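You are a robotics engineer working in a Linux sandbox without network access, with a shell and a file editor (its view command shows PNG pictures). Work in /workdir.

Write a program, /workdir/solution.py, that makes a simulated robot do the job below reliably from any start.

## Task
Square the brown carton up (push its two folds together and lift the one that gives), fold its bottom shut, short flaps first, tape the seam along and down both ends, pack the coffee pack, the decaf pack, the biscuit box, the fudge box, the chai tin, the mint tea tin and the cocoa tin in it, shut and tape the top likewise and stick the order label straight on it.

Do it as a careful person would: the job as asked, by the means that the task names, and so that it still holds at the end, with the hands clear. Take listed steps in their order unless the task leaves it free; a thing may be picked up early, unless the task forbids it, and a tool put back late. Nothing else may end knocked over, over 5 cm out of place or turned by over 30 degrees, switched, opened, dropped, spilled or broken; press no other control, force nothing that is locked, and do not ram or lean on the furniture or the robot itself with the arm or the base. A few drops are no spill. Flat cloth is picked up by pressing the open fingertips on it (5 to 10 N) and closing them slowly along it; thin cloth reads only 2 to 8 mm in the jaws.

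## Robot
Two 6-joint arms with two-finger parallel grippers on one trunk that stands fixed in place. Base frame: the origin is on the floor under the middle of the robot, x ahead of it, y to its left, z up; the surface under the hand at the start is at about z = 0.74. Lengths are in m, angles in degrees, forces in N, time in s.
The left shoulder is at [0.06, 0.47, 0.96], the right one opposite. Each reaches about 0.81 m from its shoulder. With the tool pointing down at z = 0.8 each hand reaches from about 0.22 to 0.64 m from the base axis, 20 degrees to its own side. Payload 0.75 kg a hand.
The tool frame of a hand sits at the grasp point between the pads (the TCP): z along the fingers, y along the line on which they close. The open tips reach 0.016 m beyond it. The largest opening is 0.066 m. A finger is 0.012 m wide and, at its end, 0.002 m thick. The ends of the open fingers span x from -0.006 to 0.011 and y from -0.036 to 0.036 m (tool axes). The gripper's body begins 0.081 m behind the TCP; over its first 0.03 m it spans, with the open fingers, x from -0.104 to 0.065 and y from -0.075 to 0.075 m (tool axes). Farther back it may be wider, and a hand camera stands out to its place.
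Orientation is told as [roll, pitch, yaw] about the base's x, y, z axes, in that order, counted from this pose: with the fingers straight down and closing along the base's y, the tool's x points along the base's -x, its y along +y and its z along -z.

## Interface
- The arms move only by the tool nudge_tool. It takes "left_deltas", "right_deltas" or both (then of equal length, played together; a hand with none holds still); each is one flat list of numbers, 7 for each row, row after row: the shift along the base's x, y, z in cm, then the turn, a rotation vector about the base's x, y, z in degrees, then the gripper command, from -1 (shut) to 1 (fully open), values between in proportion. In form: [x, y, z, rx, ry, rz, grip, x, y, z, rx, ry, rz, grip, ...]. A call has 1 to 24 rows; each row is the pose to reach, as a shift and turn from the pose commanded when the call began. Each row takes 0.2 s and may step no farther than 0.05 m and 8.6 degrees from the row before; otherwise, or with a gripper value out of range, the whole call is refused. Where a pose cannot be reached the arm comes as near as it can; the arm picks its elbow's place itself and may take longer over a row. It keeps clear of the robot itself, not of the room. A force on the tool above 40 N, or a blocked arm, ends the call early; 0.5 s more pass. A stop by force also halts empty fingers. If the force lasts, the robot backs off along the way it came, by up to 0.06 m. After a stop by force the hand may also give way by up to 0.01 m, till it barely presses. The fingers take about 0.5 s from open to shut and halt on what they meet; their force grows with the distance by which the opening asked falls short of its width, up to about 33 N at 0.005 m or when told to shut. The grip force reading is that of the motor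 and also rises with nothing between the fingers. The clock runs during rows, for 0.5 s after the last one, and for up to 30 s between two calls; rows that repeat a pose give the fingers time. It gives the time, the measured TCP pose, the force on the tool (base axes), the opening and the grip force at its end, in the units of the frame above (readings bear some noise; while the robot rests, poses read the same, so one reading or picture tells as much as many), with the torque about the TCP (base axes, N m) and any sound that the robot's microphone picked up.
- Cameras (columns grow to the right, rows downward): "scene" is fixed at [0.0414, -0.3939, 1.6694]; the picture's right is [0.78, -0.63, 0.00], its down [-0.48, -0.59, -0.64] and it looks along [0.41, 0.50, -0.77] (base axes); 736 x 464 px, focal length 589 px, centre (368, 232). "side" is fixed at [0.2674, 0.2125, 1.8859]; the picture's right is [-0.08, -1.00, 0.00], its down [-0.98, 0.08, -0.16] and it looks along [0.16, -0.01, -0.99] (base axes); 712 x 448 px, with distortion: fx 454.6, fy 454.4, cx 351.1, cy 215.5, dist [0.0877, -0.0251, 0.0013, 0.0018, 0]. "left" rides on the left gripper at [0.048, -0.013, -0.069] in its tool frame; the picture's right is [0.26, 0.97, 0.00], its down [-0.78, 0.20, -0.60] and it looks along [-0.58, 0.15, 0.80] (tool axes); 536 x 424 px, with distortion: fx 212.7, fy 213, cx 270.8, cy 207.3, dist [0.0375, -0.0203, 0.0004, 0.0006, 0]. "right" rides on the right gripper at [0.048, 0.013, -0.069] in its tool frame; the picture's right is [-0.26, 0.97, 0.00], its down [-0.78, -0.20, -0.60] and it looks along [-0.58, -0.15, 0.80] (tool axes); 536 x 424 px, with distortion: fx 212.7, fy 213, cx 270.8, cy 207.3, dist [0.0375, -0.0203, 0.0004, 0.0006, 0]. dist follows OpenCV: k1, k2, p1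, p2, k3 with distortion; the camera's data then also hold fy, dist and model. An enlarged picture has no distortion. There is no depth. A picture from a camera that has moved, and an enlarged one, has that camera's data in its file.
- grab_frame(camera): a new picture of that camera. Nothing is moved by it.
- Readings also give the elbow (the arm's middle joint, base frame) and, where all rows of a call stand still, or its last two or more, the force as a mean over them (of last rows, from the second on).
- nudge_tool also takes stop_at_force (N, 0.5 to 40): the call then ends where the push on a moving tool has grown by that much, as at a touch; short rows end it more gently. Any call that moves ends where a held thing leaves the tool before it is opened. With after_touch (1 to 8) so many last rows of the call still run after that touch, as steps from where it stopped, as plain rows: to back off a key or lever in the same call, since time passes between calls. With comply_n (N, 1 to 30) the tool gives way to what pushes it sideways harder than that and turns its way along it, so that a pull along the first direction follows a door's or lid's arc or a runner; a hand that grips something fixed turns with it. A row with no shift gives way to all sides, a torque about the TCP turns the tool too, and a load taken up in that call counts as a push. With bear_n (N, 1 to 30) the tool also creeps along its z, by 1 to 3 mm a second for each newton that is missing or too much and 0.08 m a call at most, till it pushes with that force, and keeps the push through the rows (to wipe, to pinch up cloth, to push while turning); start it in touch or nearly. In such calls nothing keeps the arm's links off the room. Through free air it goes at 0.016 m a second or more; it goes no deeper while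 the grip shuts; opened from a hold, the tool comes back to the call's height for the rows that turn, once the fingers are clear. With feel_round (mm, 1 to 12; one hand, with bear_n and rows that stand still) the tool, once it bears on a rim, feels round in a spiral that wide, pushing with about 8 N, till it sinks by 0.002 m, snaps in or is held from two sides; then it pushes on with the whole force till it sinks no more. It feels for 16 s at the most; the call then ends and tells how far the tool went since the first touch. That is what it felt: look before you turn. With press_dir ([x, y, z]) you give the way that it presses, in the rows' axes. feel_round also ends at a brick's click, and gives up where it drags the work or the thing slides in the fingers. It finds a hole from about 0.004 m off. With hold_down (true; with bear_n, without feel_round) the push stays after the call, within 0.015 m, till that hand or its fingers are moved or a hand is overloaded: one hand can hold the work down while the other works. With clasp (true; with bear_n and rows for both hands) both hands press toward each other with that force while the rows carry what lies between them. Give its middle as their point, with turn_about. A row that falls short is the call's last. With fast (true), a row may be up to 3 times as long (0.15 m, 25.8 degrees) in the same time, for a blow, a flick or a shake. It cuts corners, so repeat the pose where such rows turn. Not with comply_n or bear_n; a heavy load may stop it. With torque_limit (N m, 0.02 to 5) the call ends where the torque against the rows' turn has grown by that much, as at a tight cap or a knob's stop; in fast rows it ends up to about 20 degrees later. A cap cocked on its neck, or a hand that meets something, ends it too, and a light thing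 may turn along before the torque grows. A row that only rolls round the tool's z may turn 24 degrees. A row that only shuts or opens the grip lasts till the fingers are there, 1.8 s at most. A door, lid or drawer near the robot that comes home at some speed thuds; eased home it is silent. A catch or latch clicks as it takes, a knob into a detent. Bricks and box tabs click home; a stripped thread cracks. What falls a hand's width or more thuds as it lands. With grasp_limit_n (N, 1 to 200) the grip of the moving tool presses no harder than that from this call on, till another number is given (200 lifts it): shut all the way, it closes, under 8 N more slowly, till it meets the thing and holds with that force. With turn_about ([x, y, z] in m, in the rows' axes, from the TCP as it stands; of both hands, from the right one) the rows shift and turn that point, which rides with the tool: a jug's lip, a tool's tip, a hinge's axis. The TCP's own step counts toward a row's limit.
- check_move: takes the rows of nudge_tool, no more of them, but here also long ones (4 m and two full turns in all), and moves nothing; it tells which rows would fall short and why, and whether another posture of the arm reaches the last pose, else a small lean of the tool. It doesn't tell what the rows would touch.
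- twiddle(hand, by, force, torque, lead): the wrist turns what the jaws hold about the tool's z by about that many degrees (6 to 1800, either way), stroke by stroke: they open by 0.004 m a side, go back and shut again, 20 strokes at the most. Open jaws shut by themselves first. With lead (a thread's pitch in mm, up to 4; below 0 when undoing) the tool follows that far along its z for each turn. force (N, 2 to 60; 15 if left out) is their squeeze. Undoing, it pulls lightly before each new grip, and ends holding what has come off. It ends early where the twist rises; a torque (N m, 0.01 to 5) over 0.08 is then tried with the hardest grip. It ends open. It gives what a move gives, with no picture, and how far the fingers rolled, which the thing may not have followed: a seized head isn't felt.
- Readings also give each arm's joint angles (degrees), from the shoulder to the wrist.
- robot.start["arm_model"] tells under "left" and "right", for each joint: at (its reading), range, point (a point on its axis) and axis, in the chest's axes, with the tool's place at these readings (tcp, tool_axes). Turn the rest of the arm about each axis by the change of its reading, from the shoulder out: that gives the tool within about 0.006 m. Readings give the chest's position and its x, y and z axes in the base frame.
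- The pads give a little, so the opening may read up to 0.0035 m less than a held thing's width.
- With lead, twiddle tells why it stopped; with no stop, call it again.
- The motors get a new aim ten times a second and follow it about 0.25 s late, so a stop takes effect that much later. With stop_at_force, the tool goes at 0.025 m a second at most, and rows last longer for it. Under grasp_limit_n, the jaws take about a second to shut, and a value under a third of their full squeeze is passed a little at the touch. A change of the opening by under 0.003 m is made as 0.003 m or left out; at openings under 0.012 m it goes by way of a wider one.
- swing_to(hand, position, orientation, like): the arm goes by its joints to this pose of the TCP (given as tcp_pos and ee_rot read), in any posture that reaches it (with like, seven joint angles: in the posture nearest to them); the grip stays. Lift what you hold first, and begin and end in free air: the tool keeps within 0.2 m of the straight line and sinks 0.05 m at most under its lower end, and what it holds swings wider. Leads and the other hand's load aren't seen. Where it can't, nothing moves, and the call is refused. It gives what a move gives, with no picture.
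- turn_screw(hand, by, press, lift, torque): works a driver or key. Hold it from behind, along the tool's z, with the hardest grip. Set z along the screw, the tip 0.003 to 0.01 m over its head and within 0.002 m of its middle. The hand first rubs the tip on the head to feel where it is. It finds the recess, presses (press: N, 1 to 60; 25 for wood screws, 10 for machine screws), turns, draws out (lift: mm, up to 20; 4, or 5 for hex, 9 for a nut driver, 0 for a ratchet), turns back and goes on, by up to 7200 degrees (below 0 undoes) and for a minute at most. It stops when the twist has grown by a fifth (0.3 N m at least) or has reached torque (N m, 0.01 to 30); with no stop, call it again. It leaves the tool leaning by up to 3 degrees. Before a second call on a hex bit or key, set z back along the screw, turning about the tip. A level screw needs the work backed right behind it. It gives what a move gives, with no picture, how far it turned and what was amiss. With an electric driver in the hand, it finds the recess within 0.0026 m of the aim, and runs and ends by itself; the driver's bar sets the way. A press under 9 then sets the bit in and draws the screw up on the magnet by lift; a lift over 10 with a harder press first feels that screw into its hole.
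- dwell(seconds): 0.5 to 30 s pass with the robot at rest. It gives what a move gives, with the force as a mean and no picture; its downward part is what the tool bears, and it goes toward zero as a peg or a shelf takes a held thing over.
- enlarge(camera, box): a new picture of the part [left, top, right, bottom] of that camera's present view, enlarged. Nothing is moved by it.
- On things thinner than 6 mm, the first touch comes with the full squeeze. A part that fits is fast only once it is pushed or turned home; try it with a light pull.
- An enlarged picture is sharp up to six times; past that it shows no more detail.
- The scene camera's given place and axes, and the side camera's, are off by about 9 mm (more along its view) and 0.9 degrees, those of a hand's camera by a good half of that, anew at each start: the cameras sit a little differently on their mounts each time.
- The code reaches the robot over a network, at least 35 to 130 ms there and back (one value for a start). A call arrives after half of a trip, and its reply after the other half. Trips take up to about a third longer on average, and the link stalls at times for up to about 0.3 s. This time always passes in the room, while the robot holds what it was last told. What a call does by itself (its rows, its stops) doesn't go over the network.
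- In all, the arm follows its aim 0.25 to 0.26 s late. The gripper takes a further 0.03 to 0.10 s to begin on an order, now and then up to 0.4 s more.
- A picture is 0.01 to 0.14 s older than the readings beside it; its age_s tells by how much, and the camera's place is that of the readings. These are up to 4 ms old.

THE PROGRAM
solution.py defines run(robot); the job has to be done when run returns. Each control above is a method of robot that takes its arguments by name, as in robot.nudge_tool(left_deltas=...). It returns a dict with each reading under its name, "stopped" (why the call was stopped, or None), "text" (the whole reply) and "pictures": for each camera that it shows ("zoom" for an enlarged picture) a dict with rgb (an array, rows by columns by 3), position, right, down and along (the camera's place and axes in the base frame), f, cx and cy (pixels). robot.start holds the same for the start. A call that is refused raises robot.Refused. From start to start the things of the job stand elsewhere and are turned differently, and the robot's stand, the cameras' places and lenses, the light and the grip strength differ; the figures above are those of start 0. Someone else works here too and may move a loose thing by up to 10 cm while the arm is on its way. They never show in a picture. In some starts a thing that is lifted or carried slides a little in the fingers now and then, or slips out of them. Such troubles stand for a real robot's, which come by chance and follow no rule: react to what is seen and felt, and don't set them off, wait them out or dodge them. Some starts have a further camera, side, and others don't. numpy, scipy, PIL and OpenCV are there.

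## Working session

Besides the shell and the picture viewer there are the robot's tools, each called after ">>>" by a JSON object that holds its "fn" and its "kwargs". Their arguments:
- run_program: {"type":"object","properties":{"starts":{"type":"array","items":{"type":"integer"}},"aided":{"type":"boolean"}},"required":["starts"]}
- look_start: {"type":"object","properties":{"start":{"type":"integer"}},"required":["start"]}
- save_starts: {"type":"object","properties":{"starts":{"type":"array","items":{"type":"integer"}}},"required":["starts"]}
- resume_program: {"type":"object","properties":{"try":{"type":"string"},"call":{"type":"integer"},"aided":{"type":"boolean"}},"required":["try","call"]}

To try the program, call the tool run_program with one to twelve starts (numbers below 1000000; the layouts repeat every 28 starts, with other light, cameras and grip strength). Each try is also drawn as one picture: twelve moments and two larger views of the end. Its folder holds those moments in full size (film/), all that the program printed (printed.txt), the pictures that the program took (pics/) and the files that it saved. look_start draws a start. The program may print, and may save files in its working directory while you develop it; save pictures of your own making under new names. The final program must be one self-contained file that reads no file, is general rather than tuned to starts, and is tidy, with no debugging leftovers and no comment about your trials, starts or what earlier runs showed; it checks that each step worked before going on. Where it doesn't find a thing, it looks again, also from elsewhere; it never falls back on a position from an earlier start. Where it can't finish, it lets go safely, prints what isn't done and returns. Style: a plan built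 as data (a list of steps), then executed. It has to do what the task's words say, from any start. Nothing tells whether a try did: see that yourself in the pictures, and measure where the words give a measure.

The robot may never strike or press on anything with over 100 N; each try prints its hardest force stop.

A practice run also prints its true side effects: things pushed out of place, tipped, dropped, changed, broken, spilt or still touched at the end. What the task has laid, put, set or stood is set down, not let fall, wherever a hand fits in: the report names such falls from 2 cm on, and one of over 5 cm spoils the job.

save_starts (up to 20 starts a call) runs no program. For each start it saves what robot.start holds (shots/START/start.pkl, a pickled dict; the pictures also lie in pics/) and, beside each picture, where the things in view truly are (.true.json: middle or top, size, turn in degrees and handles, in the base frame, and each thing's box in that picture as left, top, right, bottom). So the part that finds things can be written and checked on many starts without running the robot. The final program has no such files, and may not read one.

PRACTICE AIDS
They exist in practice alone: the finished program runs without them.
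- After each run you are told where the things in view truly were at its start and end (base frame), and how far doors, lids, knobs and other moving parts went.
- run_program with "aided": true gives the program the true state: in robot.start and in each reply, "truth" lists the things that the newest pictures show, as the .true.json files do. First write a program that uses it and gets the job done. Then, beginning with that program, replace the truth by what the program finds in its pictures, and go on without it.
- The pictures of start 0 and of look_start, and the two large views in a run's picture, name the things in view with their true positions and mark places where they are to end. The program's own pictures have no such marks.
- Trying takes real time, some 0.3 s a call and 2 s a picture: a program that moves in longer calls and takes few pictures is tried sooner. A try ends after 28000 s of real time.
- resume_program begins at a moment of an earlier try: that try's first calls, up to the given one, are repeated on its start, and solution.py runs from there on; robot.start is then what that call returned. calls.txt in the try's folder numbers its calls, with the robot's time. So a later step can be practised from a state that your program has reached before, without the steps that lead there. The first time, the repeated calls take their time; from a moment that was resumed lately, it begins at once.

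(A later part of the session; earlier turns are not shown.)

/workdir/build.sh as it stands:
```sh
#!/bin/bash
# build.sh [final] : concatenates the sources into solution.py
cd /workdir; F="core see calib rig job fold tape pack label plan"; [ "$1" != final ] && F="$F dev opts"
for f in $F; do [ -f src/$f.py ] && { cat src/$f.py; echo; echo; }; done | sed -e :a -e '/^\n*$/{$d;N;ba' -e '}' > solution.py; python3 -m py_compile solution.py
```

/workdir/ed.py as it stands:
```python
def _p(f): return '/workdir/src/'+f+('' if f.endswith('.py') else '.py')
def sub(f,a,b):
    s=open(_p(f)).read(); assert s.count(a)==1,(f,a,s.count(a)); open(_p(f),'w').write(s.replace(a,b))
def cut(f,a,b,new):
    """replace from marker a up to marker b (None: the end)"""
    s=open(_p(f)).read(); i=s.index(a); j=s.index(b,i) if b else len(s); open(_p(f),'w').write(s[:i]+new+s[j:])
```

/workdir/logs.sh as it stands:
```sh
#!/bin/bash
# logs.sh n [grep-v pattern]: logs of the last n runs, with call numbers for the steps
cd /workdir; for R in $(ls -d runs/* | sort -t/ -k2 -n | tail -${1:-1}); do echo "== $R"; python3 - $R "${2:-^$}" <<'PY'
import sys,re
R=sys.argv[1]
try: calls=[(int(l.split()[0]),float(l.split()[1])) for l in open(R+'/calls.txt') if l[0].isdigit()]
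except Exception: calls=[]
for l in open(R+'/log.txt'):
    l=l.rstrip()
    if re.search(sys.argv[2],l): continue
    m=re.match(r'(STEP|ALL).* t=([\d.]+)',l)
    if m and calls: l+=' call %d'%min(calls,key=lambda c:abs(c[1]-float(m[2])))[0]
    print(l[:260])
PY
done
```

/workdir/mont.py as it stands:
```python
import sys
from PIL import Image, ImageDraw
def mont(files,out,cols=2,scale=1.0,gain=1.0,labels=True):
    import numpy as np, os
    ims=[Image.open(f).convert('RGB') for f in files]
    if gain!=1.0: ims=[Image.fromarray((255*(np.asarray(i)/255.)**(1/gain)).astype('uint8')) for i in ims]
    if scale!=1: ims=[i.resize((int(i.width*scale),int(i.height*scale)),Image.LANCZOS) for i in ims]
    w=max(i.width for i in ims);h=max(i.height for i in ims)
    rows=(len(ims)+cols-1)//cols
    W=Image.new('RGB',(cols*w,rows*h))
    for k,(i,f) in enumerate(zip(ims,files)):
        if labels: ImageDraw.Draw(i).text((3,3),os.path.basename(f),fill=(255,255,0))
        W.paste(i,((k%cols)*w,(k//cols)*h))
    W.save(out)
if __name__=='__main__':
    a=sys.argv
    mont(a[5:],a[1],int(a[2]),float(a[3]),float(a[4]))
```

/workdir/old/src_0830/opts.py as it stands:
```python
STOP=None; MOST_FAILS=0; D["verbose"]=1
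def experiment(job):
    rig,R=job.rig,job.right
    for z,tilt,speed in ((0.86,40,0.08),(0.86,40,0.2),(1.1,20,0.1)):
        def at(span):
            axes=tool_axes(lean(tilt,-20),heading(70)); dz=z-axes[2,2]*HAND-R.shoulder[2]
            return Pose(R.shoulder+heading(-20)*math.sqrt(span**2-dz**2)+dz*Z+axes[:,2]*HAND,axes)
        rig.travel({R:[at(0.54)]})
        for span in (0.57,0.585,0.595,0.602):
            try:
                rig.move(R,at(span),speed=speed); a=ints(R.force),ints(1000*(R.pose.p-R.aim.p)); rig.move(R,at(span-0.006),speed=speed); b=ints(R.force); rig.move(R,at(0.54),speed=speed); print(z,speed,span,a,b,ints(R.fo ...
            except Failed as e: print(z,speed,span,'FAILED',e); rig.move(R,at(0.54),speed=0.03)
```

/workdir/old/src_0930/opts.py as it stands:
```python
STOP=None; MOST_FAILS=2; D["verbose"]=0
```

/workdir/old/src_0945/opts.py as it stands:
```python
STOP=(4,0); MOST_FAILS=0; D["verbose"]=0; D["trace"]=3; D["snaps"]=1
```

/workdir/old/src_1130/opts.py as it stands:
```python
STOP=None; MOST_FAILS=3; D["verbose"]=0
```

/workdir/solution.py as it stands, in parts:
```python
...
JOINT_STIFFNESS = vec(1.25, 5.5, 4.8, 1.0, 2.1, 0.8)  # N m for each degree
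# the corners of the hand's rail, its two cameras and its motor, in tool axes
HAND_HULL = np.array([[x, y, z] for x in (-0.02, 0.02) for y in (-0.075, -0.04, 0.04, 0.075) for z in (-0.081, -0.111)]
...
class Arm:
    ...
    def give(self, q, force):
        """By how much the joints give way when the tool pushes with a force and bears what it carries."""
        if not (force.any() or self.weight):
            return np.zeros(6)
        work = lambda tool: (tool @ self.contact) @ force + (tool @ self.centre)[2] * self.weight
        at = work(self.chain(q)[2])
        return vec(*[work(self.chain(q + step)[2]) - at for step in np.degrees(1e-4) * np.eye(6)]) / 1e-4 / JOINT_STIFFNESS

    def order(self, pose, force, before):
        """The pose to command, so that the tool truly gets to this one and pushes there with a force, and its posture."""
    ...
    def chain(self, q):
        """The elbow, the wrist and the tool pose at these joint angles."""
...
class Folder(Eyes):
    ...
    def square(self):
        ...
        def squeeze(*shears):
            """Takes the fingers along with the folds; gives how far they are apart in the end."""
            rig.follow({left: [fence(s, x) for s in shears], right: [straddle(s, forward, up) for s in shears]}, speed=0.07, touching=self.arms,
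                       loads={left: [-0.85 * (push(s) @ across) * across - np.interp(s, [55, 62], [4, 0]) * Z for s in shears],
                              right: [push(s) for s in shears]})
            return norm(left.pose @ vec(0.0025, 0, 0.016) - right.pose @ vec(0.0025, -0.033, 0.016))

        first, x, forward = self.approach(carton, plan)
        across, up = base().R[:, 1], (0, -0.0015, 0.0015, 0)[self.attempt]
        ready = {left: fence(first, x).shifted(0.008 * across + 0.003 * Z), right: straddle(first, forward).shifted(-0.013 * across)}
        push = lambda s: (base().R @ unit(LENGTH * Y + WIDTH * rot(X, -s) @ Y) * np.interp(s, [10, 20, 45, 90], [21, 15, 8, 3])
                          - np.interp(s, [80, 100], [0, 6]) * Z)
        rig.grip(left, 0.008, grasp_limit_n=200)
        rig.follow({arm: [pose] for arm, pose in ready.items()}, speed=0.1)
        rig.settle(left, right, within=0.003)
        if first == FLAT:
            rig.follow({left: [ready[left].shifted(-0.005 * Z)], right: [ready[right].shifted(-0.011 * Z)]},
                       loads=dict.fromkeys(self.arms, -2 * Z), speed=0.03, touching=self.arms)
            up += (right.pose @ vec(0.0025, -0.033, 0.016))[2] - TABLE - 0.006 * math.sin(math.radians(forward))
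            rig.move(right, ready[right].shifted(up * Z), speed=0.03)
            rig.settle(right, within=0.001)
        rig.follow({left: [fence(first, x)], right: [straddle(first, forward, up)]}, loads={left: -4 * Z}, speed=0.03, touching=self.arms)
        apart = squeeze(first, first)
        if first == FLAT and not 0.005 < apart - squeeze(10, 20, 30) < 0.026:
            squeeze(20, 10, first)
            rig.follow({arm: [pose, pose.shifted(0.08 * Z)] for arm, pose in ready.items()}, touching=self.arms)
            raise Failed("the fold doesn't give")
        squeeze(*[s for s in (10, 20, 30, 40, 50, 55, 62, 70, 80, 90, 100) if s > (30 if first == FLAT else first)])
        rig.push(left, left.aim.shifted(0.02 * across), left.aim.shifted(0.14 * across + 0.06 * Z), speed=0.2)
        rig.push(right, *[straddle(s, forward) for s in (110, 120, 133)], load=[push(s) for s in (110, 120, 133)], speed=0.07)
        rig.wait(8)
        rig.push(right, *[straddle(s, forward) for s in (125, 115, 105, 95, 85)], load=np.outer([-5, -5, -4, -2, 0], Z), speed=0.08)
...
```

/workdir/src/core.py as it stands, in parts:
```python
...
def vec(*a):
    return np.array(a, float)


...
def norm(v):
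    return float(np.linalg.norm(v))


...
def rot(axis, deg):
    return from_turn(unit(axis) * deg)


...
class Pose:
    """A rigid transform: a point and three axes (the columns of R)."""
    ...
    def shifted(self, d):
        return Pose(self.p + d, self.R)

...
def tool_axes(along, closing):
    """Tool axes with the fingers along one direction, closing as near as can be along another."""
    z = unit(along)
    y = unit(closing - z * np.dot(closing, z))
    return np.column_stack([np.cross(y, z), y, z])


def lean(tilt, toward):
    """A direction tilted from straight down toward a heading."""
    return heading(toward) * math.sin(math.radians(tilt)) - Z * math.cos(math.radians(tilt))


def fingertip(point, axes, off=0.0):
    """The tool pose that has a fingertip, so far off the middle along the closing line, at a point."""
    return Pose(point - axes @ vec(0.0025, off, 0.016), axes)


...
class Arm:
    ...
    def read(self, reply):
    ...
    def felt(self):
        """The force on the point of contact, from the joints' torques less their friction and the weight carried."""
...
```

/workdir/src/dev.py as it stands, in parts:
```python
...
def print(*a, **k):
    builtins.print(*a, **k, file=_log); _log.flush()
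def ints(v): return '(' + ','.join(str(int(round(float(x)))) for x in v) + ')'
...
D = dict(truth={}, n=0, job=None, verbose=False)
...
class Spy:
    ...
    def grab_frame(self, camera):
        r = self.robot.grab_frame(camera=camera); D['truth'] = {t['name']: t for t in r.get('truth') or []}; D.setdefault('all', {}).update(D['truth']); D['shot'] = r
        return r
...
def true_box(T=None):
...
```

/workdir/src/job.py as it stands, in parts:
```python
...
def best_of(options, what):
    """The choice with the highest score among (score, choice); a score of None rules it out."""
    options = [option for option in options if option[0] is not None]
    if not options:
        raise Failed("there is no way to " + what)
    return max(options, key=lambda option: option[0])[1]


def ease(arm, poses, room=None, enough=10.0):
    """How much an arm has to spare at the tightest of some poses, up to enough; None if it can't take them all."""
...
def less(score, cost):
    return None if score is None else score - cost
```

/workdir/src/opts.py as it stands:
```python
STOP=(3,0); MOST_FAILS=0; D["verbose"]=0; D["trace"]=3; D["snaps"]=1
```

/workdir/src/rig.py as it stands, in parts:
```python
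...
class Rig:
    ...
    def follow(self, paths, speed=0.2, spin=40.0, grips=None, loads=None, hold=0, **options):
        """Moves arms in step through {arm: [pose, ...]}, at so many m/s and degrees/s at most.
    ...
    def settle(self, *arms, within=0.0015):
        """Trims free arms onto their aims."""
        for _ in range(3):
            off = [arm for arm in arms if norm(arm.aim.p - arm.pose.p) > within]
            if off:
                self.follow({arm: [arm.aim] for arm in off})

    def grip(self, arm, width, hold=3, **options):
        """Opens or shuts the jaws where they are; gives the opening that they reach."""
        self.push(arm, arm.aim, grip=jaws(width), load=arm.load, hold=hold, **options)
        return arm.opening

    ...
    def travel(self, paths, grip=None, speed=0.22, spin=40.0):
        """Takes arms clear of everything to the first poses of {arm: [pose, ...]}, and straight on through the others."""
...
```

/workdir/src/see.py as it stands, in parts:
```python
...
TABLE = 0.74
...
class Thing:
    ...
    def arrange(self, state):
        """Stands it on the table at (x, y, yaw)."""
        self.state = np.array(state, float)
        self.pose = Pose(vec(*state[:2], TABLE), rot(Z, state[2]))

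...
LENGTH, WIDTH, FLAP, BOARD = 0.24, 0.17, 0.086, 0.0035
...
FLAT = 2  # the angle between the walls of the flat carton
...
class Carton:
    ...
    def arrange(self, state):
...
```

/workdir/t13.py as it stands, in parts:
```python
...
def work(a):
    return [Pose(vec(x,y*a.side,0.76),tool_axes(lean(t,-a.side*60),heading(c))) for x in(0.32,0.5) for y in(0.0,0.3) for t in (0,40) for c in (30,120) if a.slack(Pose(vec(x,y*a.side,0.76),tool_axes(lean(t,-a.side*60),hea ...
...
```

```bash
cd /workdir && cat runs/142_start5/log.txt && python3 mont.py v/a.png 3 0.7 1.2 runs/142_start5/s00*.png; ./logs.sh 141 | grep -n -A30 "start5" | head -60
```

```text
resume (np.float64(0.0), (2, 0))
STEP 2.0 square  t=29.2
   t=34.2 l tip(358,148,820) e(0,1,0) F(4,-3,-1) box(436,-58,747) x(-38,93,0) phi2 
   t=35.4 l tip(358,148,821) e(1,1,0) F(4,-4,-2) box(436,-58,747) x(-38,93,0) phi2 
   t=38.0 l tip(356,149,743) e(-1,2,2) F(-1,2,2) r tip(506,-228,752) e(0,-1,6) F(-4,-3,11) box(436,-58,747) x(-38,93,0) phi2 
   t=43.0 l tip(358,148,742) e(-2,8,0) F(-12,15,12) r tip(503,-218,760) e(1,-2,0) F(1,0,-4) box(435,-56,747) x(-37,93,0) phi2 
   t=44.5 l tip(359,143,742) e(-1,3,0) F(-6,11,1) r tip(502,-213,762) e(1,2,2) F(5,-7,-5) box(434,-52,747) x(-38,93,0) phi2 
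   t=46.0 l tip(359,142,743) e(-1,2,0) F(-12,21,5) r tip(503,-213,763) e(1,3,3) F(9,-16,-8) box(434,-53,747) x(-38,93,0) phi3 
  >> t=47.4 stopped in row 2 (right hand): the arm was blocked (hand on something outside); the commanded pose is now the measured one
   FAILED t=47.4 | l p(360,147,758) e(0,0,0) r0.0 F(-1,1,0) o7.9 | r p(505,-219,778) e(0,0,0) r0.0 F(2,1,0) o66.1
    est (439,-58,747) y22 sh2 U(0,0,0,0) | err(4,-4,-1) -0.6 up(9,4,0) phi3 
quit: stopped in row 2 (right hand): the arm was blocked (hand on something outside); the commanded pose is now the measured one
5:== runs/024_start5
6-40.1
7-== runs/024_start6
8-42.3
9-== runs/024_start8
10-40.1
11-== runs/025_start10
12-11.402020253553339 27.572990221667844
13-pre t=7.8 | l s(0,-4,3) p(314,88,782) e(0,1,-1) r0.5 F(-1,4,3) o66.0 | r s(2,0,-5) p(416,-178,783) e(0,1,1) r0.4 F(-2,-1,3) o66.0
14-in t=9.0 | l s(0,-4,3) p(332,88,782) e(0,0,0) r0.3 F(-2,4,3) o66.0
15-pin t=10.3 | l s(0,-4,3) p(339,79,781) e(-1,-9,17) r2.2 F(-9,10,27) o64.0
16-    box ([0.459, 0.106, 0.742], -90.0, 0) backB=0.0 backW=178.0 frontB=-0.0 leftB=-0.0 leftW=2.0 rightB=-0.0
17-  >> t=12.2 stopped in row 4 (right hand): the force on the tool passed its limit at 44 N (the readings are from after the stop); the commanded pose is now the measured one
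18-hook t=12.2 | l s(0,-4,3) p(340,79,781) e(0,0,0) r0.0 F(-1,0,5) o65.6 | r s(2,0,-5) p(419,-175,779) e(0,0,0) r0.0 F(1,0,2) o66.0
19-    box ([0.46, 0.105, 0.742], -90.0, 0) backB=0.0 backW=178.0 frontB=-0.0 leftB=-0.0 leftW=2.0 rightB=-0.0
20-lift t=13.6 | l s(0,-4,3) p(343,80,782) e(3,2,0) r0.6 F(0,1,3) o65.6 | r s(2,0,-5) p(423,-169,781) e(7,-11,-7) r1.4 F(-2,-5,-1) o66.0
21-    box ([0.462, 0.108, 0.742], -90.0, 0) backB=0.0 backW=176.9 frontB=-0.0 leftB=-0.0 leftW=3.1 rightB=-0.0
22-lift t=15.0 | l s(0,-4,3) p(343,81,782) e(3,2,0) r0.4 F(-1,1,1) o65.6 | r s(2,0,-5) p(421,-168,789) e(5,-10,-11) r1.4 F(5,-1,-7) o66.0
23-    box ([0.462, 0.108, 0.742], -90.0, 0) backB=0.0 backW=173.8 frontB=-0.0 leftB=-0.0 leftW=6.2 rightB=-0.0
24-lift t=16.2 | l s(0,-4,3) p(343,81,782) e(3,2,0) r0.5 F(0,1,2) o65.6 | r s(2,0,-5) p(419,-163,803) e(3,-9,-13) r1.7 F(2,-3,-6) o66.0
25-    box ([0.462, 0.109, 0.742], -90.0, 0) backB=0.0 backW=168.6 frontB=-0.0 leftB=-0.0 leftW=11.4 rightB=0.0
26-down t=18.8 | l s(0,-4,3) p(343,81,782) e(3,3,0) r0.6 F(0,0,1) o65.6 | r s(2,0,-5) p(420,-162,779) e(4,-3,1) r0.6 F(-13,-13,22) o65.2
27-    box ([0.462, 0.11, 0.742], -90.0, 0) backB=0.0 backW=175.9 frontB=-0.0 leftB=-0.0 leftW=4.1 rightB=0.0
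28-== runs/026_start10
29-pre t=7.3 | l s(1,-4,4) p(314,88,782) e(0,0,-1) r0.3 F(-2,4,3) o66.0 | r s(4,1,-5) p(420,-179,781) e(0,0,1) r0.4 F(-3,-2,3) o66.0
30-pin t=9.1 | l s(1,-4,4) p(336,84,781) e(-1,-4,5) r0.9 F(-5,7,11) o65.2
31-    box ([0.454, 0.112, 0.742], -90.0, 0) backB=0.0 backW=178.0 frontB=-0.0 leftB=-0.0 leftW=2.0
32-hook t=10.5 | l s(1,-4,4) p(337,84,781) e(1,-4,5) r0.8 F(-4,5,9) o65.6 | r s(4,1,-5) p(426,-168,779) e(5,-9,-1) r0.9 F(-6,-8,7) o66.0
33-    box ([0.456, 0.113, 0.742], -89.0, 0) backB=0.0 backW=177.6 frontB=-0.0 leftB=-0.0 leftW=2.4
34-lift t=12.1 | l s(1,-4,4) p(338,84,782) e(1,-4,5) r0.8 F(-4,6,10) o65.6 | r s(4,1,-5) p(424,-163,798) e(3,-8,-6) r1.2 F(6,0,-7) o66.0
35-    box ([0.456, 0.114, 0.742], -89.0, 0) backB=0.0 backW=170.9 frontB=-0.0 leftB=-0.0 leftW=9.1 rightT=-0.0
--
2704:== runs/127_start5
2705-STEP 0.0 survey  t=0.0 call 1
2706-   pick_out True q0.97 orde(5,1,90)
2707-   pick_out True q0.92 coff(2,0,0)
2708-    tape(3,1,1) orde(5,1,90) coff(2,0,0) deca(5,2,-1) bisc(3,1,0) fudg(3,1,0) chai(2,1,-1) mint(4,0,-1) coco(3,2,0) est (439,-58,747) y22 sh2 U(0,0,0,0) | err(3,1,0) -0.4 up(9,4,0) phi2
2709-STEP 1.0 make_room  t=29.4 call 22
2710-STEP 2.0 square  t=29.4 call 22
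2711-     t=51.8 l(368,115,821) F(-2,1,0) r(517,-261,827) F(3,1,-1) 437.2
2712-     t=52.5 l(370,115,822) F(5,-7,-3) r(517,-255,822) F(-2,0,-5) 430.3
2713-     t=54.1 l(358,145,820) F(5,-5,-3) r(517,-255,822) F(-2,0,-5) 430.1
2714-     t=55.4 l(358,145,746) F(3,-2,-7) r(516,-258,754) F(2,2,-3) 433.0
2715-     t=56.2 l(359,144,745) F(-4,4,1) r(519,-257,753) F(-3,0,-2) 432.1
2716-     t=57.3 l(359,141,741) F(-6,7,5) r(515,-247,753) F(1,1,-4) 418.7
2717-     t=65.5 l(357,146,806) F(0,2,0) r(438,-55,910) F(-1,-1,5) 240.5
2718-     t=67.0 l(307,272,874) F(-1,3,0) r(437,-54,910) F(1,3,3) 353.0
2719-     t=69.4 l(305,273,873) F(0,3,1) r(411,18,868) F(-2,-6,6) 276.6
2720-     t=80.5 l(304,273,873) F(-4,4,1) r(460,-101,917) F(5,2,2) 407.6
2721-     t=81.6 l(304,273,873) F(-3,4,2) r(460,-141,957) F(5,1,-2) 450.1
2722-     t=87.0 l(347,247,1075) F(-2,2,-2) r(419,-241,1059) F(6,0,3) 475.0
2723-   watch t=87 m0.98 q0.88 n2 est (413,1,829) y22 sh92 U(0,0,0,0) | err(3,0,0) 0.1 up(9,4,0) phi92
2724-STEP 3.0 stand_up  t=87.0 call 40
2725-   watch t=106 m0.98 q0.89 n2 est (396,-43,877) y90 sh90 U(1,-1,1,2) | err(5,2,1) -0.4 up(0,0,-10) phi89
2726-STEP 4.0 shift 90 t=106.3 call 52
2727-STEP 4.1 fold_short 150 t=106.3 call 52
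2728-   watch t=130 m0.95 q0.87 n2 est (395,-40,877) y90 sh92 U(92,0,92,2) | err(3,1,1) 0.0 up(0,0,-10) phi88 lB=94 rB=92
2729-STEP 5.0 stop t=129.8 call 63
2730-== runs/128_start1
2731-STEP 0.0 survey  t=0.0 call 1
```

View /workdir/v/a.png

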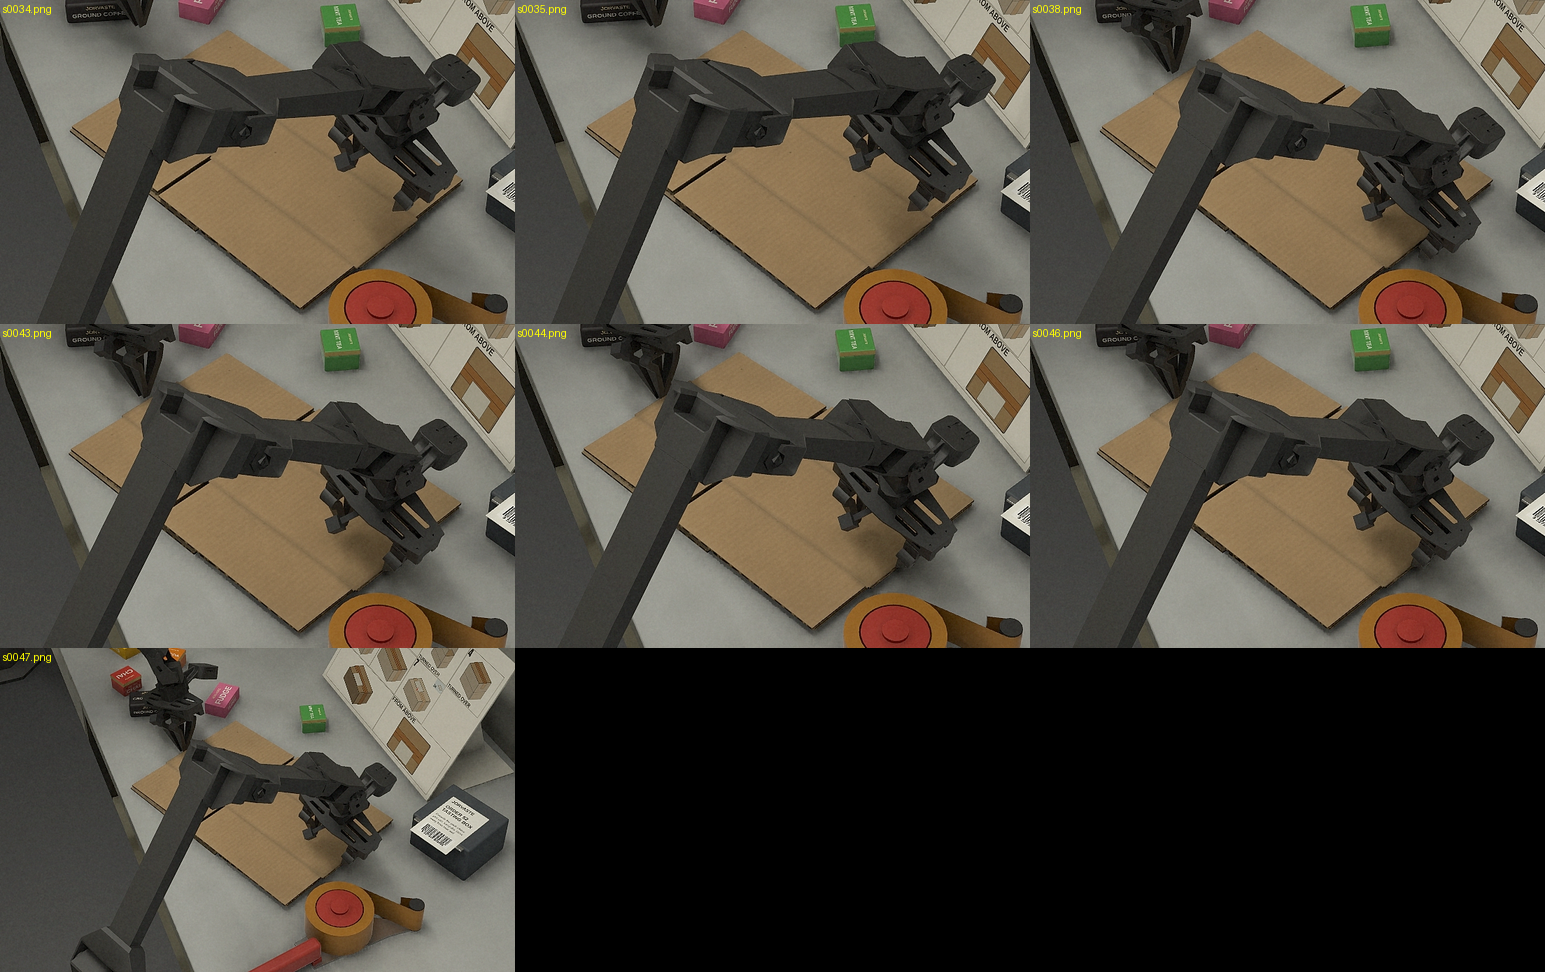

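```bash
cd /workdir && cat > /tmp/exp1.py <<'EOF'
STOP=None; MOST_FAILS=0; D["verbose"]=0
def experiment(job):
    self=job; rig, left, right, carton = self.rig, self.left, self.right, self.carton
    base = lambda: Pose(vec(*carton.state[:2], TABLE), rot(Z, carton.state[2]))
    def phi():
        rig.robot.grab_frame('scene'); b=true_box(); return b
    def fence(x,up,ln):
        return base() @ fingertip(vec(x, 0.124, 0.004 + up), tool_axes(lean(ln, -90), Y), -0.004)
    def straddle(shear, forward, up=0.0, tilt=15):
        fold = vec(0, -0.117, 0.003 + up) - WIDTH * rot(X, -shear) @ Y
        return base() @ fingertip(fold, rot(X, tilt) @ tool_axes(lean(forward, 0), Y), -0.033)
    across=base().R[:,1]
    forward = best_of([(less(ease(right, [straddle(s, f) for s in (FLAT, 60)], enough=5), abs(f - 8) / 10), f) for f in (0, 8, 15, 22, 30, 38)], "reach")
    print('forward',forward)
    rig.travel({left:[fence(0,0,18).shifted(0.008*across+0.078*Z)],right:[straddle(FLAT,forward).shifted(0.07*Z-0.013*across)]},grip=1)
    rig.grip(left,0.008,grasp_limit_n=200)
    rt=lambda: right.pose@vec(0.0025,-0.033,0.016); lt=lambda: left.pose@vec(0.0025,-0.004,0.016)
    b0=phi(); s0=carton.state.copy(); zr=zl=None
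    for ln,lup,up in CASES:
        b=phi(); carton.arrange(s0+np.r_[(b[0].p-b0[0].p)[:2],np.zeros(10)])
        ready={left:fence(0,0,ln).shifted(0.008*across+0.003*Z),right:straddle(FLAT,forward).shifted(-0.013*across)}
        rig.follow({a:[p] for a,p in ready.items()},speed=0.1); rig.settle(left,right,within=0.003)
        if zr is None:
            rig.follow({left:[ready[left].shifted(-0.007*Z)],right:[ready[right].shifted(-0.011*Z)]},loads=dict.fromkeys(self.arms,-2*Z),speed=0.03,touching=self.arms)
            zr,zl=rt()[2],lt()[2]; print('touch',round(1000*zr,1),round(1000*zl,1),ints(right.felt()),ints(left.felt()))
        u=zr-TABLE+up/1000
        lu=(zl-TABLE-0.004+lup/1000) if lup else 0
        rig.follow({right:[ready[right].shifted(u*Z)],**({left:[fence(0,lu,ln).shifted(0.008*across)]} if lup else {})},speed=0.03); rig.settle(*([left,right] if lup else [right]),within=0.0007)
        down=0 if lup else -4*Z
        P={left:[fence(0,lu,ln)],right:[straddle(FLAT,forward,u)]}
        rig.follow(P,loads={left:np.zeros(3)+down},speed=0.03,touching=self.arms)
        s='ln%d lup%.1f up%.1f:'%(ln,lup,up)
        try:
            for F in FORCES:
                rig.follow(P,loads={left:-0.85*F*across+down,right:F*across},touching=self.arms)
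                b=phi(); s+=' | F%d phi%.1f zr%.1f zl%.1f f%.0f lead%.0f'%(F,b[1],1000*(rt()[2]-zr),1000*(lt()[2]-zl),-right.felt()@across,1000*norm(right.sent.p-right.told.p))
                if b[1]>4: break
        except Failed as e: s+=' STOP '+str(e)[:50]
        print(s)
        rig.follow(P,loads={left:np.zeros(3)+down},touching=self.arms)
        rig.follow({a:[a.aim.shifted(a.side*0.012*across)] for a in self.arms},touching=self.arms)
        if b[1]>4: print('after',phi()[1])
EOF
cp /tmp/exp1.py src/opts.py; echo 'FORCES=(3,14); CASES=[(18,0,u) for u in (0,-4,-2,2,-1,1,-3,-5)]+[(30,0,-1),(30,2,-1),(30,3.5,-1),(18,2,-1)]' >> src/opts.py; ./build.sh; grep -n "FLAT\b" src/see.py | head -3; grep -n "^LENGTH\|^TABLE\|^HINGES" src/see.py
```

```text
218:FLAT = 2  # the angle between the walls of the flat carton
3:TABLE = 0.74
214:LENGTH, WIDTH, FLAP, BOARD = 0.24, 0.17, 0.086, 0.0035
```

>>> {"fn": "resume_program", "kwargs": {"try": "141_start5", "call": 22, "aided": true}}

```text
start 5: the program ran to its end; ended at 156 s after 164 calls; force stops 0; side effects: none; picture: runs/143_start5/film.png
truly, at the start (base frame, m): brown carton middle [0.404, 0.02, 0.742], turned -68.0 degrees; coffee pack middle [0.341, 0.291, 0.757], turned -17.0 degrees; brown carton inside top [0.363, 0.004, 0.828], turned -68.0 degrees; decaf pack middle [0.584, 0.496, 0.757], turned 74.0 degrees; biscuit box middle [0.338, 0.536, 0.755], turned -69.0 degrees; fudge box middle [0.477, 0.248, 0.754], turned 46.0 degrees; chai tin middle [0.311, 0.382, 0.758], turned -159.0 degrees; mint tea tin middle [0.62, 0.116, 0.758], turned -107.0 degrees; cocoa tin middle [0.423, 0.417, 0.758], turned -43.0 degrees; order label middle [0.686, -0.288, 0.815], turned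 -70.0 degrees; brown carton left bottom flap middle [0.308, 0.019, 0.749], turned to 0.0 degrees (shut 90.0, open 0.0); brown carton front bottom flap middle [0.317, -0.015, 0.742], turned to 0.0 degrees (shut 90.0, open 0.0); brown carton left wall middle [0.391, 0.053, 0.749], turned to 2.0 degrees (shut 90.0, open 0.0); brown carton back bottom flap middle [0.381, -0.172, 0.752], turned to 0.0 degrees (shut 90.0, open 0.0); brown carton left top flap middle [0.474, 0.087, 0.749], turned to 0.0 degrees (shut 90.0, open 0.0); brown carton front top flap middle [0.491, 0.056, 0.742], turned to 0.0 degrees (shut 90.0, open 0.0)
truly, at the end (base frame, m): brown carton middle [0.405, 0.048, 0.742], turned -67.0 degrees; coffee pack middle [0.341, 0.291, 0.757], turned -17.0 degrees; brown carton inside top [0.364, 0.031, 0.828], turned -67.0 degrees; decaf pack middle [0.584, 0.496, 0.757], turned 74.0 degrees; biscuit box middle [0.338, 0.536, 0.755], turned -69.0 degrees; fudge box middle [0.477, 0.248, 0.754], turned 46.0 degrees; chai tin middle [0.311, 0.382, 0.758], turned -159.0 degrees; mint tea tin middle [0.62, 0.116, 0.758], turned -107.0 degrees; cocoa tin middle [0.423, 0.417, 0.758], turned -43.0 degrees; order label middle [0.686, -0.288, 0.815], turned -70.0 degrees; brown carton back wall middle [0.47, -0.109, 0.752], turned to 178.0 degrees (shut 90.0, open 0.0); brown carton left wall middle [0.391, 0.081, 0.749], turned to 2.0 degrees (shut 90.0, open 0.0); brown carton right bottom flap middle [0.401, -0.176, 0.745], turned to -0.0 degrees (shut 90.0, open 0.0); brown carton left top flap middle [0.475, 0.115, 0.749], turned to 0.1 degrees (shut 90.0, open 0.0); brown carton back bottom flap middle [0.384, -0.145, 0.752], turned to 0.0 degrees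 (shut 90.0, open 0.0); brown carton back top flap middle [0.557, -0.072, 0.752], turned to 0.0 degrees (shut 90.0, open 0.0)
truly, parts that move: brown carton left bottom flap turns from 90 (shut) to 0 (open) degrees: 0 at the start, 0 to 0 on the way, 0 at the end; brown carton front bottom flap turns from 90 (shut) to 0 (open) degrees: 0 at the start, 0 to 0 on the way, 0 at the end; brown carton left wall turns from 90 (shut) to 0 (open) degrees: 2 at the start, 2 to 2.1 on the way, 2 at the end; brown carton back bottom flap turns from 90 (shut) to 0 (open) degrees: 0 at the start, 0 to 0 on the way, 0 at the end; brown carton left top flap turns from 90 (shut) to 0 (open) degrees: 0 at the start, 0 to 0.1 on the way, 0.1 at the end; brown carton front top flap turns from 90 (shut) to 0 (open) degrees: 0 at the start, 0 to 0 on the way, 0 at the end; brown carton back wall turns from 90 (shut) to 0 (open) degrees: 178 at the start, 177.9 to 178 on the way, 178 at the end; brown carton right bottom flap turns from 90 (shut) to 0 (open) degrees: -0 at the start, -0 to -0 on the way, -0 at the end
```

```bash
cd /workdir && cat runs/143*/log.txt
```

```text
resume (np.float64(0.0), (2, 0))
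forward 8
touch 743.3 743.7 (-2,-2,7) (-1,0,8)
ln18 lup0.0 up0.0: | F3 phi2.0 zr10.6 zl-0.1 f2 lead14 | F14 phi2.1 zr10.5 zl0.3 f12 lead53
ln18 lup0.0 up-4.0: | F3 phi2.0 zr6.1 zl0.0 f1 lead14 | F14 phi2.0 zr6.1 zl0.0 f12 lead53
ln18 lup0.0 up-2.0: | F3 phi2.0 zr6.9 zl0.1 f3 lead14 | F14 phi2.0 zr7.6 zl0.1 f13 lead54
ln18 lup0.0 up2.0: | F3 phi2.0 zr13.7 zl-0.2 f0 lead9 | F14 phi2.0 zr14.7 zl3.1 f-1 lead9
ln18 lup0.0 up-1.0: | F3 phi2.0 zr9.9 zl0.4 f2 lead15 | F14 phi2.1 zr10.2 zl0.1 f13 lead54
ln18 lup0.0 up1.0: | F3 phi2.0 zr11.2 zl0.1 f1 lead15 | F14 phi2.1 zr11.3 zl0.1 f13 lead55
ln18 lup0.0 up-3.0: | F3 phi2.0 zr5.6 zl-0.2 f2 lead13 | F14 phi2.0 zr5.4 zl0.1 f13 lead54
ln18 lup0.0 up-5.0: | F3 phi2.0 zr3.5 zl0.1 f3 lead12 | F14 phi2.0 zr4.2 zl-0.1 f13 lead54
ln30 lup0.0 up-1.0: | F3 phi2.0 zr12.1 zl1.9 f3 lead13 | F14 phi2.0 zr13.0 zl2.2 f14 lead58
ln30 lup2.0 up-1.0: | F3 phi2.0 zr11.7 zl1.8 f3 lead16 | F14 phi2.0 zr12.4 zl2.1 f14 lead57
ln30 lup3.5 up-1.0: | F3 phi2.0 zr11.1 zl1.9 f2 lead14 | F14 phi2.0 zr10.9 zl2.1 f13 lead57
ln18 lup2.0 up-1.0: | F3 phi2.0 zr8.0 zl2.3 f2 lead17 | F14 phi2.0 zr9.2 zl2.5 f12 lead60
```

```bash
cd /workdir && cp /tmp/exp1.py src/opts.py; sed -i "s/if b\[1\]>4: break/if b[1]>2.45: break/; s/if b\[1\]>4: print/if b[1]>2.45: print/; s/ zl%.1f f%.0f lead%.0f'%(F,b\[1\],1000\*(rt()\[2\]-zr),1000\*(lt()\[2\]-zl),/ zl%.1f f%.0f lead%.0f'%(F,b[1],1000*(rt()[2]-zr),1000*(lt()[2]-zl),/" src/opts.py; echo 'FORCES=(16,19,22,25,28); CASES=[(18,0,-4),(18,0,-2),(18,0,0),(18,2,-1),(30,2,-2),(40,2,-2),(8,0,-1),(8,2,-1)]' >> src/opts.py; ./build.sh
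```

```text
(no output)
```

>>> {"fn": "resume_program", "kwargs": {"try": "141_start5", "call": 22, "aided": true}}

```text
start 5: the program ran to its end; ended at 90 s after 77 calls; force stops 1, the hardest at 47 N; side effects: tp coffee is still touched; picture: runs/144_start5/film.png
truly, at the start (base frame, m): brown carton middle [0.404, 0.02, 0.742], turned -68.0 degrees; coffee pack middle [0.341, 0.291, 0.757], turned -17.0 degrees; brown carton inside top [0.363, 0.004, 0.828], turned -68.0 degrees; decaf pack middle [0.584, 0.496, 0.757], turned 74.0 degrees; biscuit box middle [0.338, 0.536, 0.755], turned -69.0 degrees; fudge box middle [0.477, 0.248, 0.754], turned 46.0 degrees; chai tin middle [0.311, 0.382, 0.758], turned -159.0 degrees; mint tea tin middle [0.62, 0.116, 0.758], turned -107.0 degrees; cocoa tin middle [0.423, 0.417, 0.758], turned -43.0 degrees; order label middle [0.686, -0.288, 0.815], turned -70.0 degrees; brown carton left bottom flap middle [0.308, 0.019, 0.749], turned to 0.0 degrees (shut 90.0, open 0.0); brown carton front bottom flap middle [0.317, -0.015, 0.742], turned to 0.0 degrees (shut 90.0, open 0.0); brown carton left wall middle [0.391, 0.053, 0.749], turned to 2.0 degrees (shut 90.0, open 0.0); brown carton back bottom flap middle [0.381, -0.172, 0.752], turned to 0.0 degrees (shut 90.0, open 0.0); brown carton left top flap middle [0.474, 0.087, 0.749], turned to 0.0 degrees (shut 90.0, open 0.0); brown carton front top flap middle [0.491, 0.056, 0.742], turned to 0.0 degrees (shut 90.0, open 0.0)
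truly, at the end (base frame, m): brown carton middle [0.402, 0.038, 0.742], turned -69.0 degrees; coffee pack middle [0.341, 0.29, 0.757], turned -17.0 degrees; brown carton inside top [0.36, 0.022, 0.828], turned -69.0 degrees; decaf pack middle [0.584, 0.496, 0.757], turned 74.0 degrees; biscuit box middle [0.338, 0.536, 0.755], turned -69.0 degrees; fudge box middle [0.477, 0.248, 0.754], turned 46.0 degrees; chai tin middle [0.311, 0.382, 0.758], turned -159.0 degrees; mint tea tin middle [0.62, 0.116, 0.758], turned -107.0 degrees; cocoa tin middle [0.423, 0.417, 0.758], turned -43.0 degrees; order label middle [0.686, -0.288, 0.815], turned -70.0 degrees; brown carton back wall middle [0.463, -0.121, 0.752], turned to 178.0 degrees (shut 90.0, open 0.0); brown carton left wall middle [0.389, 0.071, 0.749], turned to 2.0 degrees (shut 90.0, open 0.0); brown carton right bottom flap middle [0.392, -0.186, 0.745], turned to -0.0 degrees (shut 90.0, open 0.0); brown carton back top flap middle [0.55, -0.087, 0.752], turned to 0.0 degrees (shut 90.0, open 0.0); brown carton left top flap middle [0.473, 0.103, 0.749], turned to 0.0 degrees (shut 90.0, open 0.0); brown carton back bottom flap middle [0.375, -0.154, 0.752], turned to 0.0 degrees (shut 90.0, open 0.0)
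truly, parts that move: brown carton left bottom flap turns from 90 (shut) to 0 (open) degrees: 0 at the start, 0 to 0 on the way, 0 at the end; brown carton front bottom flap turns from 90 (shut) to 0 (open) degrees: 0 at the start, 0 to 0 on the way, 0 at the end; brown carton left wall turns from 90 (shut) to 0 (open) degrees: 2 at the start, 2 to 2.2 on the way, 2 at the end; brown carton back bottom flap turns from 90 (shut) to 0 (open) degrees: 0 at the start, 0 to 0 on the way, 0 at the end; brown carton left top flap turns from 90 (shut) to 0 (open) degrees: 0 at the start, 0 to 0 on the way, 0 at the end; brown carton front top flap turns from 90 (shut) to 0 (open) degrees: 0 at the start, 0 to 0 on the way, 0 at the end; brown carton back wall turns from 90 (shut) to 0 (open) degrees: 178 at the start, 177.9 to 178 on the way, 178 at the end; brown carton right bottom flap turns from 90 (shut) to 0 (open) degrees: -0 at the start, -0 to -0 on the way, -0 at the end
```

```bash
cd /workdir && cat runs/144*/log.txt
```

```text
resume (np.float64(0.0), (2, 0))
forward 8
touch 743.4 743.8 (-3,-2,7) (0,0,6)
  >> t=44.2 stopped in row 1 (right hand): the arm was blocked (hand on something outside); the commanded pose is now the measured one
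ln18 lup0.0 up-4.0: | F16 phi2.0 zr6.8 zl0.0 f16 lead60 | F19 phi2.0 zr7.0 zl0.0 f19 lead72 STOP stopped in row 1 (right hand): the arm was blocked
  >> t=54.4 stopped in row 1 (right hand): the arm was blocked (hand on something outside); the commanded pose is now the measured one
ln18 lup0.0 up-2.0: | F16 phi2.1 zr9.0 zl0.4 f15 lead61 | F19 phi2.1 zr9.1 zl0.3 f17 lead73 STOP stopped in row 1 (right hand): the arm was blocked
  >> t=65.8 stopped in row 1 (right hand): the arm was blocked (hand on something outside); the commanded pose is now the measured one
ln18 lup0.0 up0.0: | F16 phi2.1 zr9.1 zl0.3 f15 lead61 | F19 phi2.2 zr9.2 zl0.1 f18 lead73 STOP stopped in row 1 (right hand): the arm was blocked
  >> t=76.6 stopped in row 1 (right hand): the arm was blocked (hand on something outside); the commanded pose is now the measured one
ln18 lup2.0 up-1.0: | F16 phi2.0 zr8.9 zl3.3 f16 lead62 STOP stopped in row 1 (right hand): the arm was blocked
  >> t=86.8 stopped in row 1 (right hand): the arm was blocked (hand on something outside); the commanded pose is now the measured one
ln30 lup2.0 up-2.0: | F16 phi2.0 zr8.1 zl2.3 f16 lead63 | F19 phi2.0 zr8.1 zl2.2 f17 lead75 STOP stopped in row 1 (right hand): the arm was blocked
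  >> t=89.8 stopped in row 2 (left hand): the force on the tool passed its limit at 47 N (the readings are from after the stop); the commanded pose is now the measured one
Traceback (most recent call last):
  File "solution.py", line 2200, in run
    if 'experiment' in globals(): return experiment(job)
                                         ~~~~~~~~~~^^^^^
  File "solution.py", line 2231, in experiment
    rig.follow({a:[p] for a,p in ready.items()},speed=0.1); rig.settle(left,right,within=0.003)
    ~~~~~~~~~~^^^^^^^^^^^^^^^^^^^^^^^^^^^^^^^^^^^^^^^^^^^^
  File "solution.py", line 2075, in g
    r=f(self,*a,**k)
  File "solution.py", line 863, in follow
    self.play(rows, **options)
    ~~~~~~~~~^^^^^^^^^^^^^^^^^
  File "solution.py", line 2164, in _play2
    if not n or not touching or not D.get('trace_on',lambda:True)(): return _play(self,rows,touching,**o)
                                                                            ~~~~~^^^^^^^^^^^^^^^^^^^^^^^^
  File "solution.py", line 839, in play
    self.take(self.robot.nudge_tool(**args))
    ~~~~~~~~~^^^^^^^^^^^^^^^^^^^^^^^^^^^^^^^
  File "solution.py", line 2115, in _take2
    _take(self, reply)
    ~~~~~^^^^^^^^^^^^^
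  File "solution.py", line 810, in take
    raise Failed(stopped)
<run_path>.Failed: stopped in row 2 (left hand): the force on the tool passed its limit at 47 N (the readings are from after the stop); the commanded pose is now the measured one
```

```bash
cd /workdir && python3 - <<'EOF'
s=open('/tmp/exp1.py').read()
a=s.index("        try:\n            for F in FORCES")
s=s[:a]+'''        s+=' zr%.1f zl%.1f phi%.1f'%(1000*(rt()[2]-zr),1000*(lt()[2]-zl),b[1])
        rig.follow(P,loads={left:-0.85*5*across+down,right:5*across},touching=self.arms); s+=' zr%.1f'%(1000*(rt()[2]-zr))
        Q={left:P[left],right:[P[right][0].shifted(LIFT*Z)]}; p0=b[1]
        try:
            for F in FORCES:
                rig.follow(Q,loads={left:-0.85*F*across+down,right:F*across},touching=self.arms)
                b=phi(); s+=' | F%d %.1f z%.0f'%(F,b[1],1000*(rt()[2]-zr))
                if b[1]>p0+1: break
        except Failed as e: s+=' STOP '+str(e)[:50]
        rig.follow(P,loads={left:-0.85*5*across+down,right:5*across},touching=self.arms)
        rig.follow(P,loads={left:np.zeros(3)+down},touching=self.arms)
        rig.follow({a:[a.aim.shifted(a.side*0.012*across)] for a in self.arms},touching=self.arms)
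        print(s,'after %.1f'%phi()[1])
'''
open('/tmp/exp2.py','w').write(s)
EOF
cp /tmp/exp2.py src/opts.py; echo 'LIFT=0.008; FORCES=(6,9,12,15,17,19); CASES=[(18,0,-5),(18,0,-3),(18,0,-1),(18,0,0.5),(30,0,-3),(30,0,-1),(30,2,-1),(40,2,-3)]' >> src/opts.py; ./build.sh
```

```text
(no output)
```

>>> {"fn": "resume_program", "kwargs": {"try": "141_start5", "call": 22, "aided": true}}

```text
start 5: the program ran to its end; ended at 125 s after 142 calls; force stops 3, the hardest at 45 N; side effects: tp coffee is still touched; picture: runs/145_start5/film.png
truly, at the start (base frame, m): brown carton middle [0.404, 0.02, 0.742], turned -68.0 degrees; coffee pack middle [0.341, 0.291, 0.757], turned -17.0 degrees; brown carton inside top [0.363, 0.004, 0.828], turned -68.0 degrees; decaf pack middle [0.584, 0.496, 0.757], turned 74.0 degrees; biscuit box middle [0.338, 0.536, 0.755], turned -69.0 degrees; fudge box middle [0.477, 0.248, 0.754], turned 46.0 degrees; chai tin middle [0.311, 0.382, 0.758], turned -159.0 degrees; mint tea tin middle [0.62, 0.116, 0.758], turned -107.0 degrees; cocoa tin middle [0.423, 0.417, 0.758], turned -43.0 degrees; order label middle [0.686, -0.288, 0.815], turned -70.0 degrees; brown carton left bottom flap middle [0.308, 0.019, 0.749], turned to 0.0 degrees (shut 90.0, open 0.0); brown carton front bottom flap middle [0.317, -0.015, 0.742], turned to 0.0 degrees (shut 90.0, open 0.0); brown carton left wall middle [0.391, 0.053, 0.749], turned to 2.0 degrees (shut 90.0, open 0.0); brown carton back bottom flap middle [0.381, -0.172, 0.752], turned to 0.0 degrees (shut 90.0, open 0.0); brown carton left top flap middle [0.474, 0.087, 0.749], turned to 0.0 degrees (shut 90.0, open 0.0); brown carton front top flap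 middle [0.491, 0.056, 0.742], turned to 0.0 degrees (shut 90.0, open 0.0)
truly, at the end (base frame, m): brown carton middle [0.401, 0.044, 0.742], turned -68.0 degrees; coffee pack middle [0.344, 0.288, 0.757], turned -16.0 degrees; brown carton inside top [0.36, 0.027, 0.828], turned -68.0 degrees; decaf pack middle [0.584, 0.496, 0.757], turned 74.0 degrees; biscuit box middle [0.338, 0.536, 0.755], turned -69.0 degrees; fudge box middle [0.477, 0.248, 0.754], turned 46.0 degrees; chai tin middle [0.311, 0.382, 0.758], turned -159.0 degrees; mint tea tin middle [0.62, 0.116, 0.758], turned -107.0 degrees; cocoa tin middle [0.423, 0.417, 0.758], turned -43.0 degrees; order label middle [0.686, -0.288, 0.815], turned -70.0 degrees; brown carton back wall middle [0.465, -0.114, 0.752], turned to 178.0 degrees (shut 90.0, open 0.0); brown carton left wall middle [0.388, 0.076, 0.749], turned to 2.0 degrees (shut 90.0, open 0.0); brown carton right bottom flap middle [0.396, -0.18, 0.745], turned to -0.0 degrees (shut 90.0, open 0.0); brown carton left top flap middle [0.471, 0.11, 0.749], turned to 0.0 degrees (shut 90.0, open 0.0); brown carton back bottom flap middle [0.379, -0.149, 0.752], turned to 0.0 degrees (shut 90.0, open 0.0); brown carton back top flap middle [0.552, -0.078, 0.752], turned to 0.0 degrees (shut 90.0, open 0.0)
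truly, parts that move: brown carton left bottom flap turns from 90 (shut) to 0 (open) degrees: 0 at the start, 0 to 0 on the way, 0 at the end; brown carton front bottom flap turns from 90 (shut) to 0 (open) degrees: 0 at the start, 0 to 0 on the way, 0 at the end; brown carton left wall turns from 90 (shut) to 0 (open) degrees: 2 at the start, 2 to 4.5 on the way, 2 at the end; brown carton back bottom flap turns from 90 (shut) to 0 (open) degrees: 0 at the start, 0 to 0 on the way, 0 at the end; brown carton left top flap turns from 90 (shut) to 0 (open) degrees: 0 at the start, 0 to 0 on the way, 0 at the end; brown carton front top flap turns from 90 (shut) to 0 (open) degrees: 0 at the start, 0 to 0 on the way, 0 at the end; brown carton back wall turns from 90 (shut) to 0 (open) degrees: 178 at the start, 175.5 to 178 on the way, 178 at the end; brown carton right bottom flap turns from 90 (shut) to 0 (open) degrees: -0 at the start, -0 to -0 on the way, -0 at the end
```

```bash
cd /workdir && head -20 runs/145*/log.txt
```

```text
resume (np.float64(0.0), (2, 0))
forward 8
touch 743.2 743.6 (-1,-2,7) (-6,5,11)
  >> t=47.2 stopped in row 1 (right hand): the arm was blocked (hand on something outside); the commanded pose is now the measured one
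ln18 lup0.0 up-5.0: zr3.9 zl0.2 phi2.0 zr3.9 | F6 2.0 z6 | F9 2.0 z7 | F12 2.0 z9 | F15 2.0 z10 | F17 2.0 z10 STOP stopped in row 1 (right hand): the arm was blocked after 2.0
  >> t=61.6 stopped in row 1 (right hand): the arm was blocked (hand on something outside); the commanded pose is now the measured one
ln18 lup0.0 up-3.0: zr6.4 zl0.4 phi2.0 zr6.5 | F6 2.0 z12 | F9 2.0 z12 | F12 2.0 z12 | F15 2.0 z13 | F17 2.0 z13 STOP stopped in row 1 (right hand): the arm was blocked after 2.0
ln18 lup0.0 up-1.0: zr7.7 zl-0.0 phi2.0 zr8.4 | F6 2.0 z13 | F9 2.0 z14 | F12 3.8 z14 after 2.0
ln18 lup0.0 up0.5: zr10.4 zl-0.1 phi2.0 zr11.5 | F6 2.0 z17 | F9 2.0 z17 | F12 2.0 z18 | F15 4.5 z19 after 2.0
  >> t=97.8 stopped in row 1 (left hand): the force on the tool passed its limit at 40 N (the readings are from after the stop); the commanded pose is now the measured one
ln30 lup0.0 up-3.0: zr6.6 zl2.0 phi2.0 zr6.5 | F6 2.0 z11 STOP stopped in row 1 (left hand): the force on the too after 2.0
  >> t=107.2 stopped in row 1 (left hand): the force on the tool passed its limit at 40 N (the readings are from after the stop); the commanded pose is now the measured one
ln30 lup0.0 up-1.0: zr8.4 zl1.9 phi2.0 zr8.9 | F6 2.0 z13 | F9 2.0 z13 STOP stopped in row 1 (left hand): the force on the too after 2.0
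ln30 lup2.0 up-1.0: zr8.6 zl2.2 phi2.0 zr8.9 | F6 2.0 z11 | F9 2.0 z12 | F12 2.4 z13 | F15 3.4 z13 after 2.0
  >> t=125.0 stopped in row 1 (left hand): the force on the tool passed its limit at 45 N (the readings are from after the stop); the commanded pose is now the measured one
Traceback (most recent call last):
  File "solution.py", line 2200, in run
    if 'experiment' in globals(): return experiment(job)
                                         ~~~~~~~~~~^^^^^
  File "solution.py", line 2231, in experiment
```

```bash
cd /workdir && cp -r src old/src_1150 && cat > /tmp/e.py <<'EOF'
from ed import *
sub('core','''        at = work(self.chain(q)[2])
        return vec(*[work(self.chain(q + step)[2]) - at for step in np.degrees(1e-4) * np.eye(6)]) / 1e-4 / JOINT_STIFFNESS
''','''        at = work(self.chain(q)[2])
        give = vec(*[work(self.chain(q + step)[2]) - at for step in np.degrees(1e-4) * np.eye(6)]) / 1e-4 / JOINT_STIFFNESS
        return give * MOST_GIVE / max(MOST_GIVE, np.abs(give).max())
''')
sub('core','''# the corners of the hand's rail''','''MOST_GIVE = 7.0  # degrees; a joint that lags more counts as blocked
# the corners of the hand's rail''')
sub('fold','np.interp(s, [10, 20, 45, 90], [21, 15, 8, 3])','np.interp(s, [FLAT, 5, 10, 20, 45, 90], [6, 21, 21, 15, 8, 3])')
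sub('fold','(0, -0.0015, 0.0015, 0)[self.attempt]','(0.001, 0.0025, -0.0005, 0.001)[self.attempt]')
sub('fold','apart - squeeze(10, 20, 30)','apart - squeeze(5, 10, 20, 30)')
EOF
./py /tmp/e.py; echo 'STOP=(3,0); MOST_FAILS=0; D["verbose"]=0; D["tips"]=(2,0)' > src/opts.py; ./build.sh; grep -n "MOST_GIVE" solution.py | head -3
```

```text
112:MOST_GIVE = 7.0  # degrees; a joint that lags more counts as blocked
176:        return give * MOST_GIVE / max(MOST_GIVE, np.abs(give).max())
```

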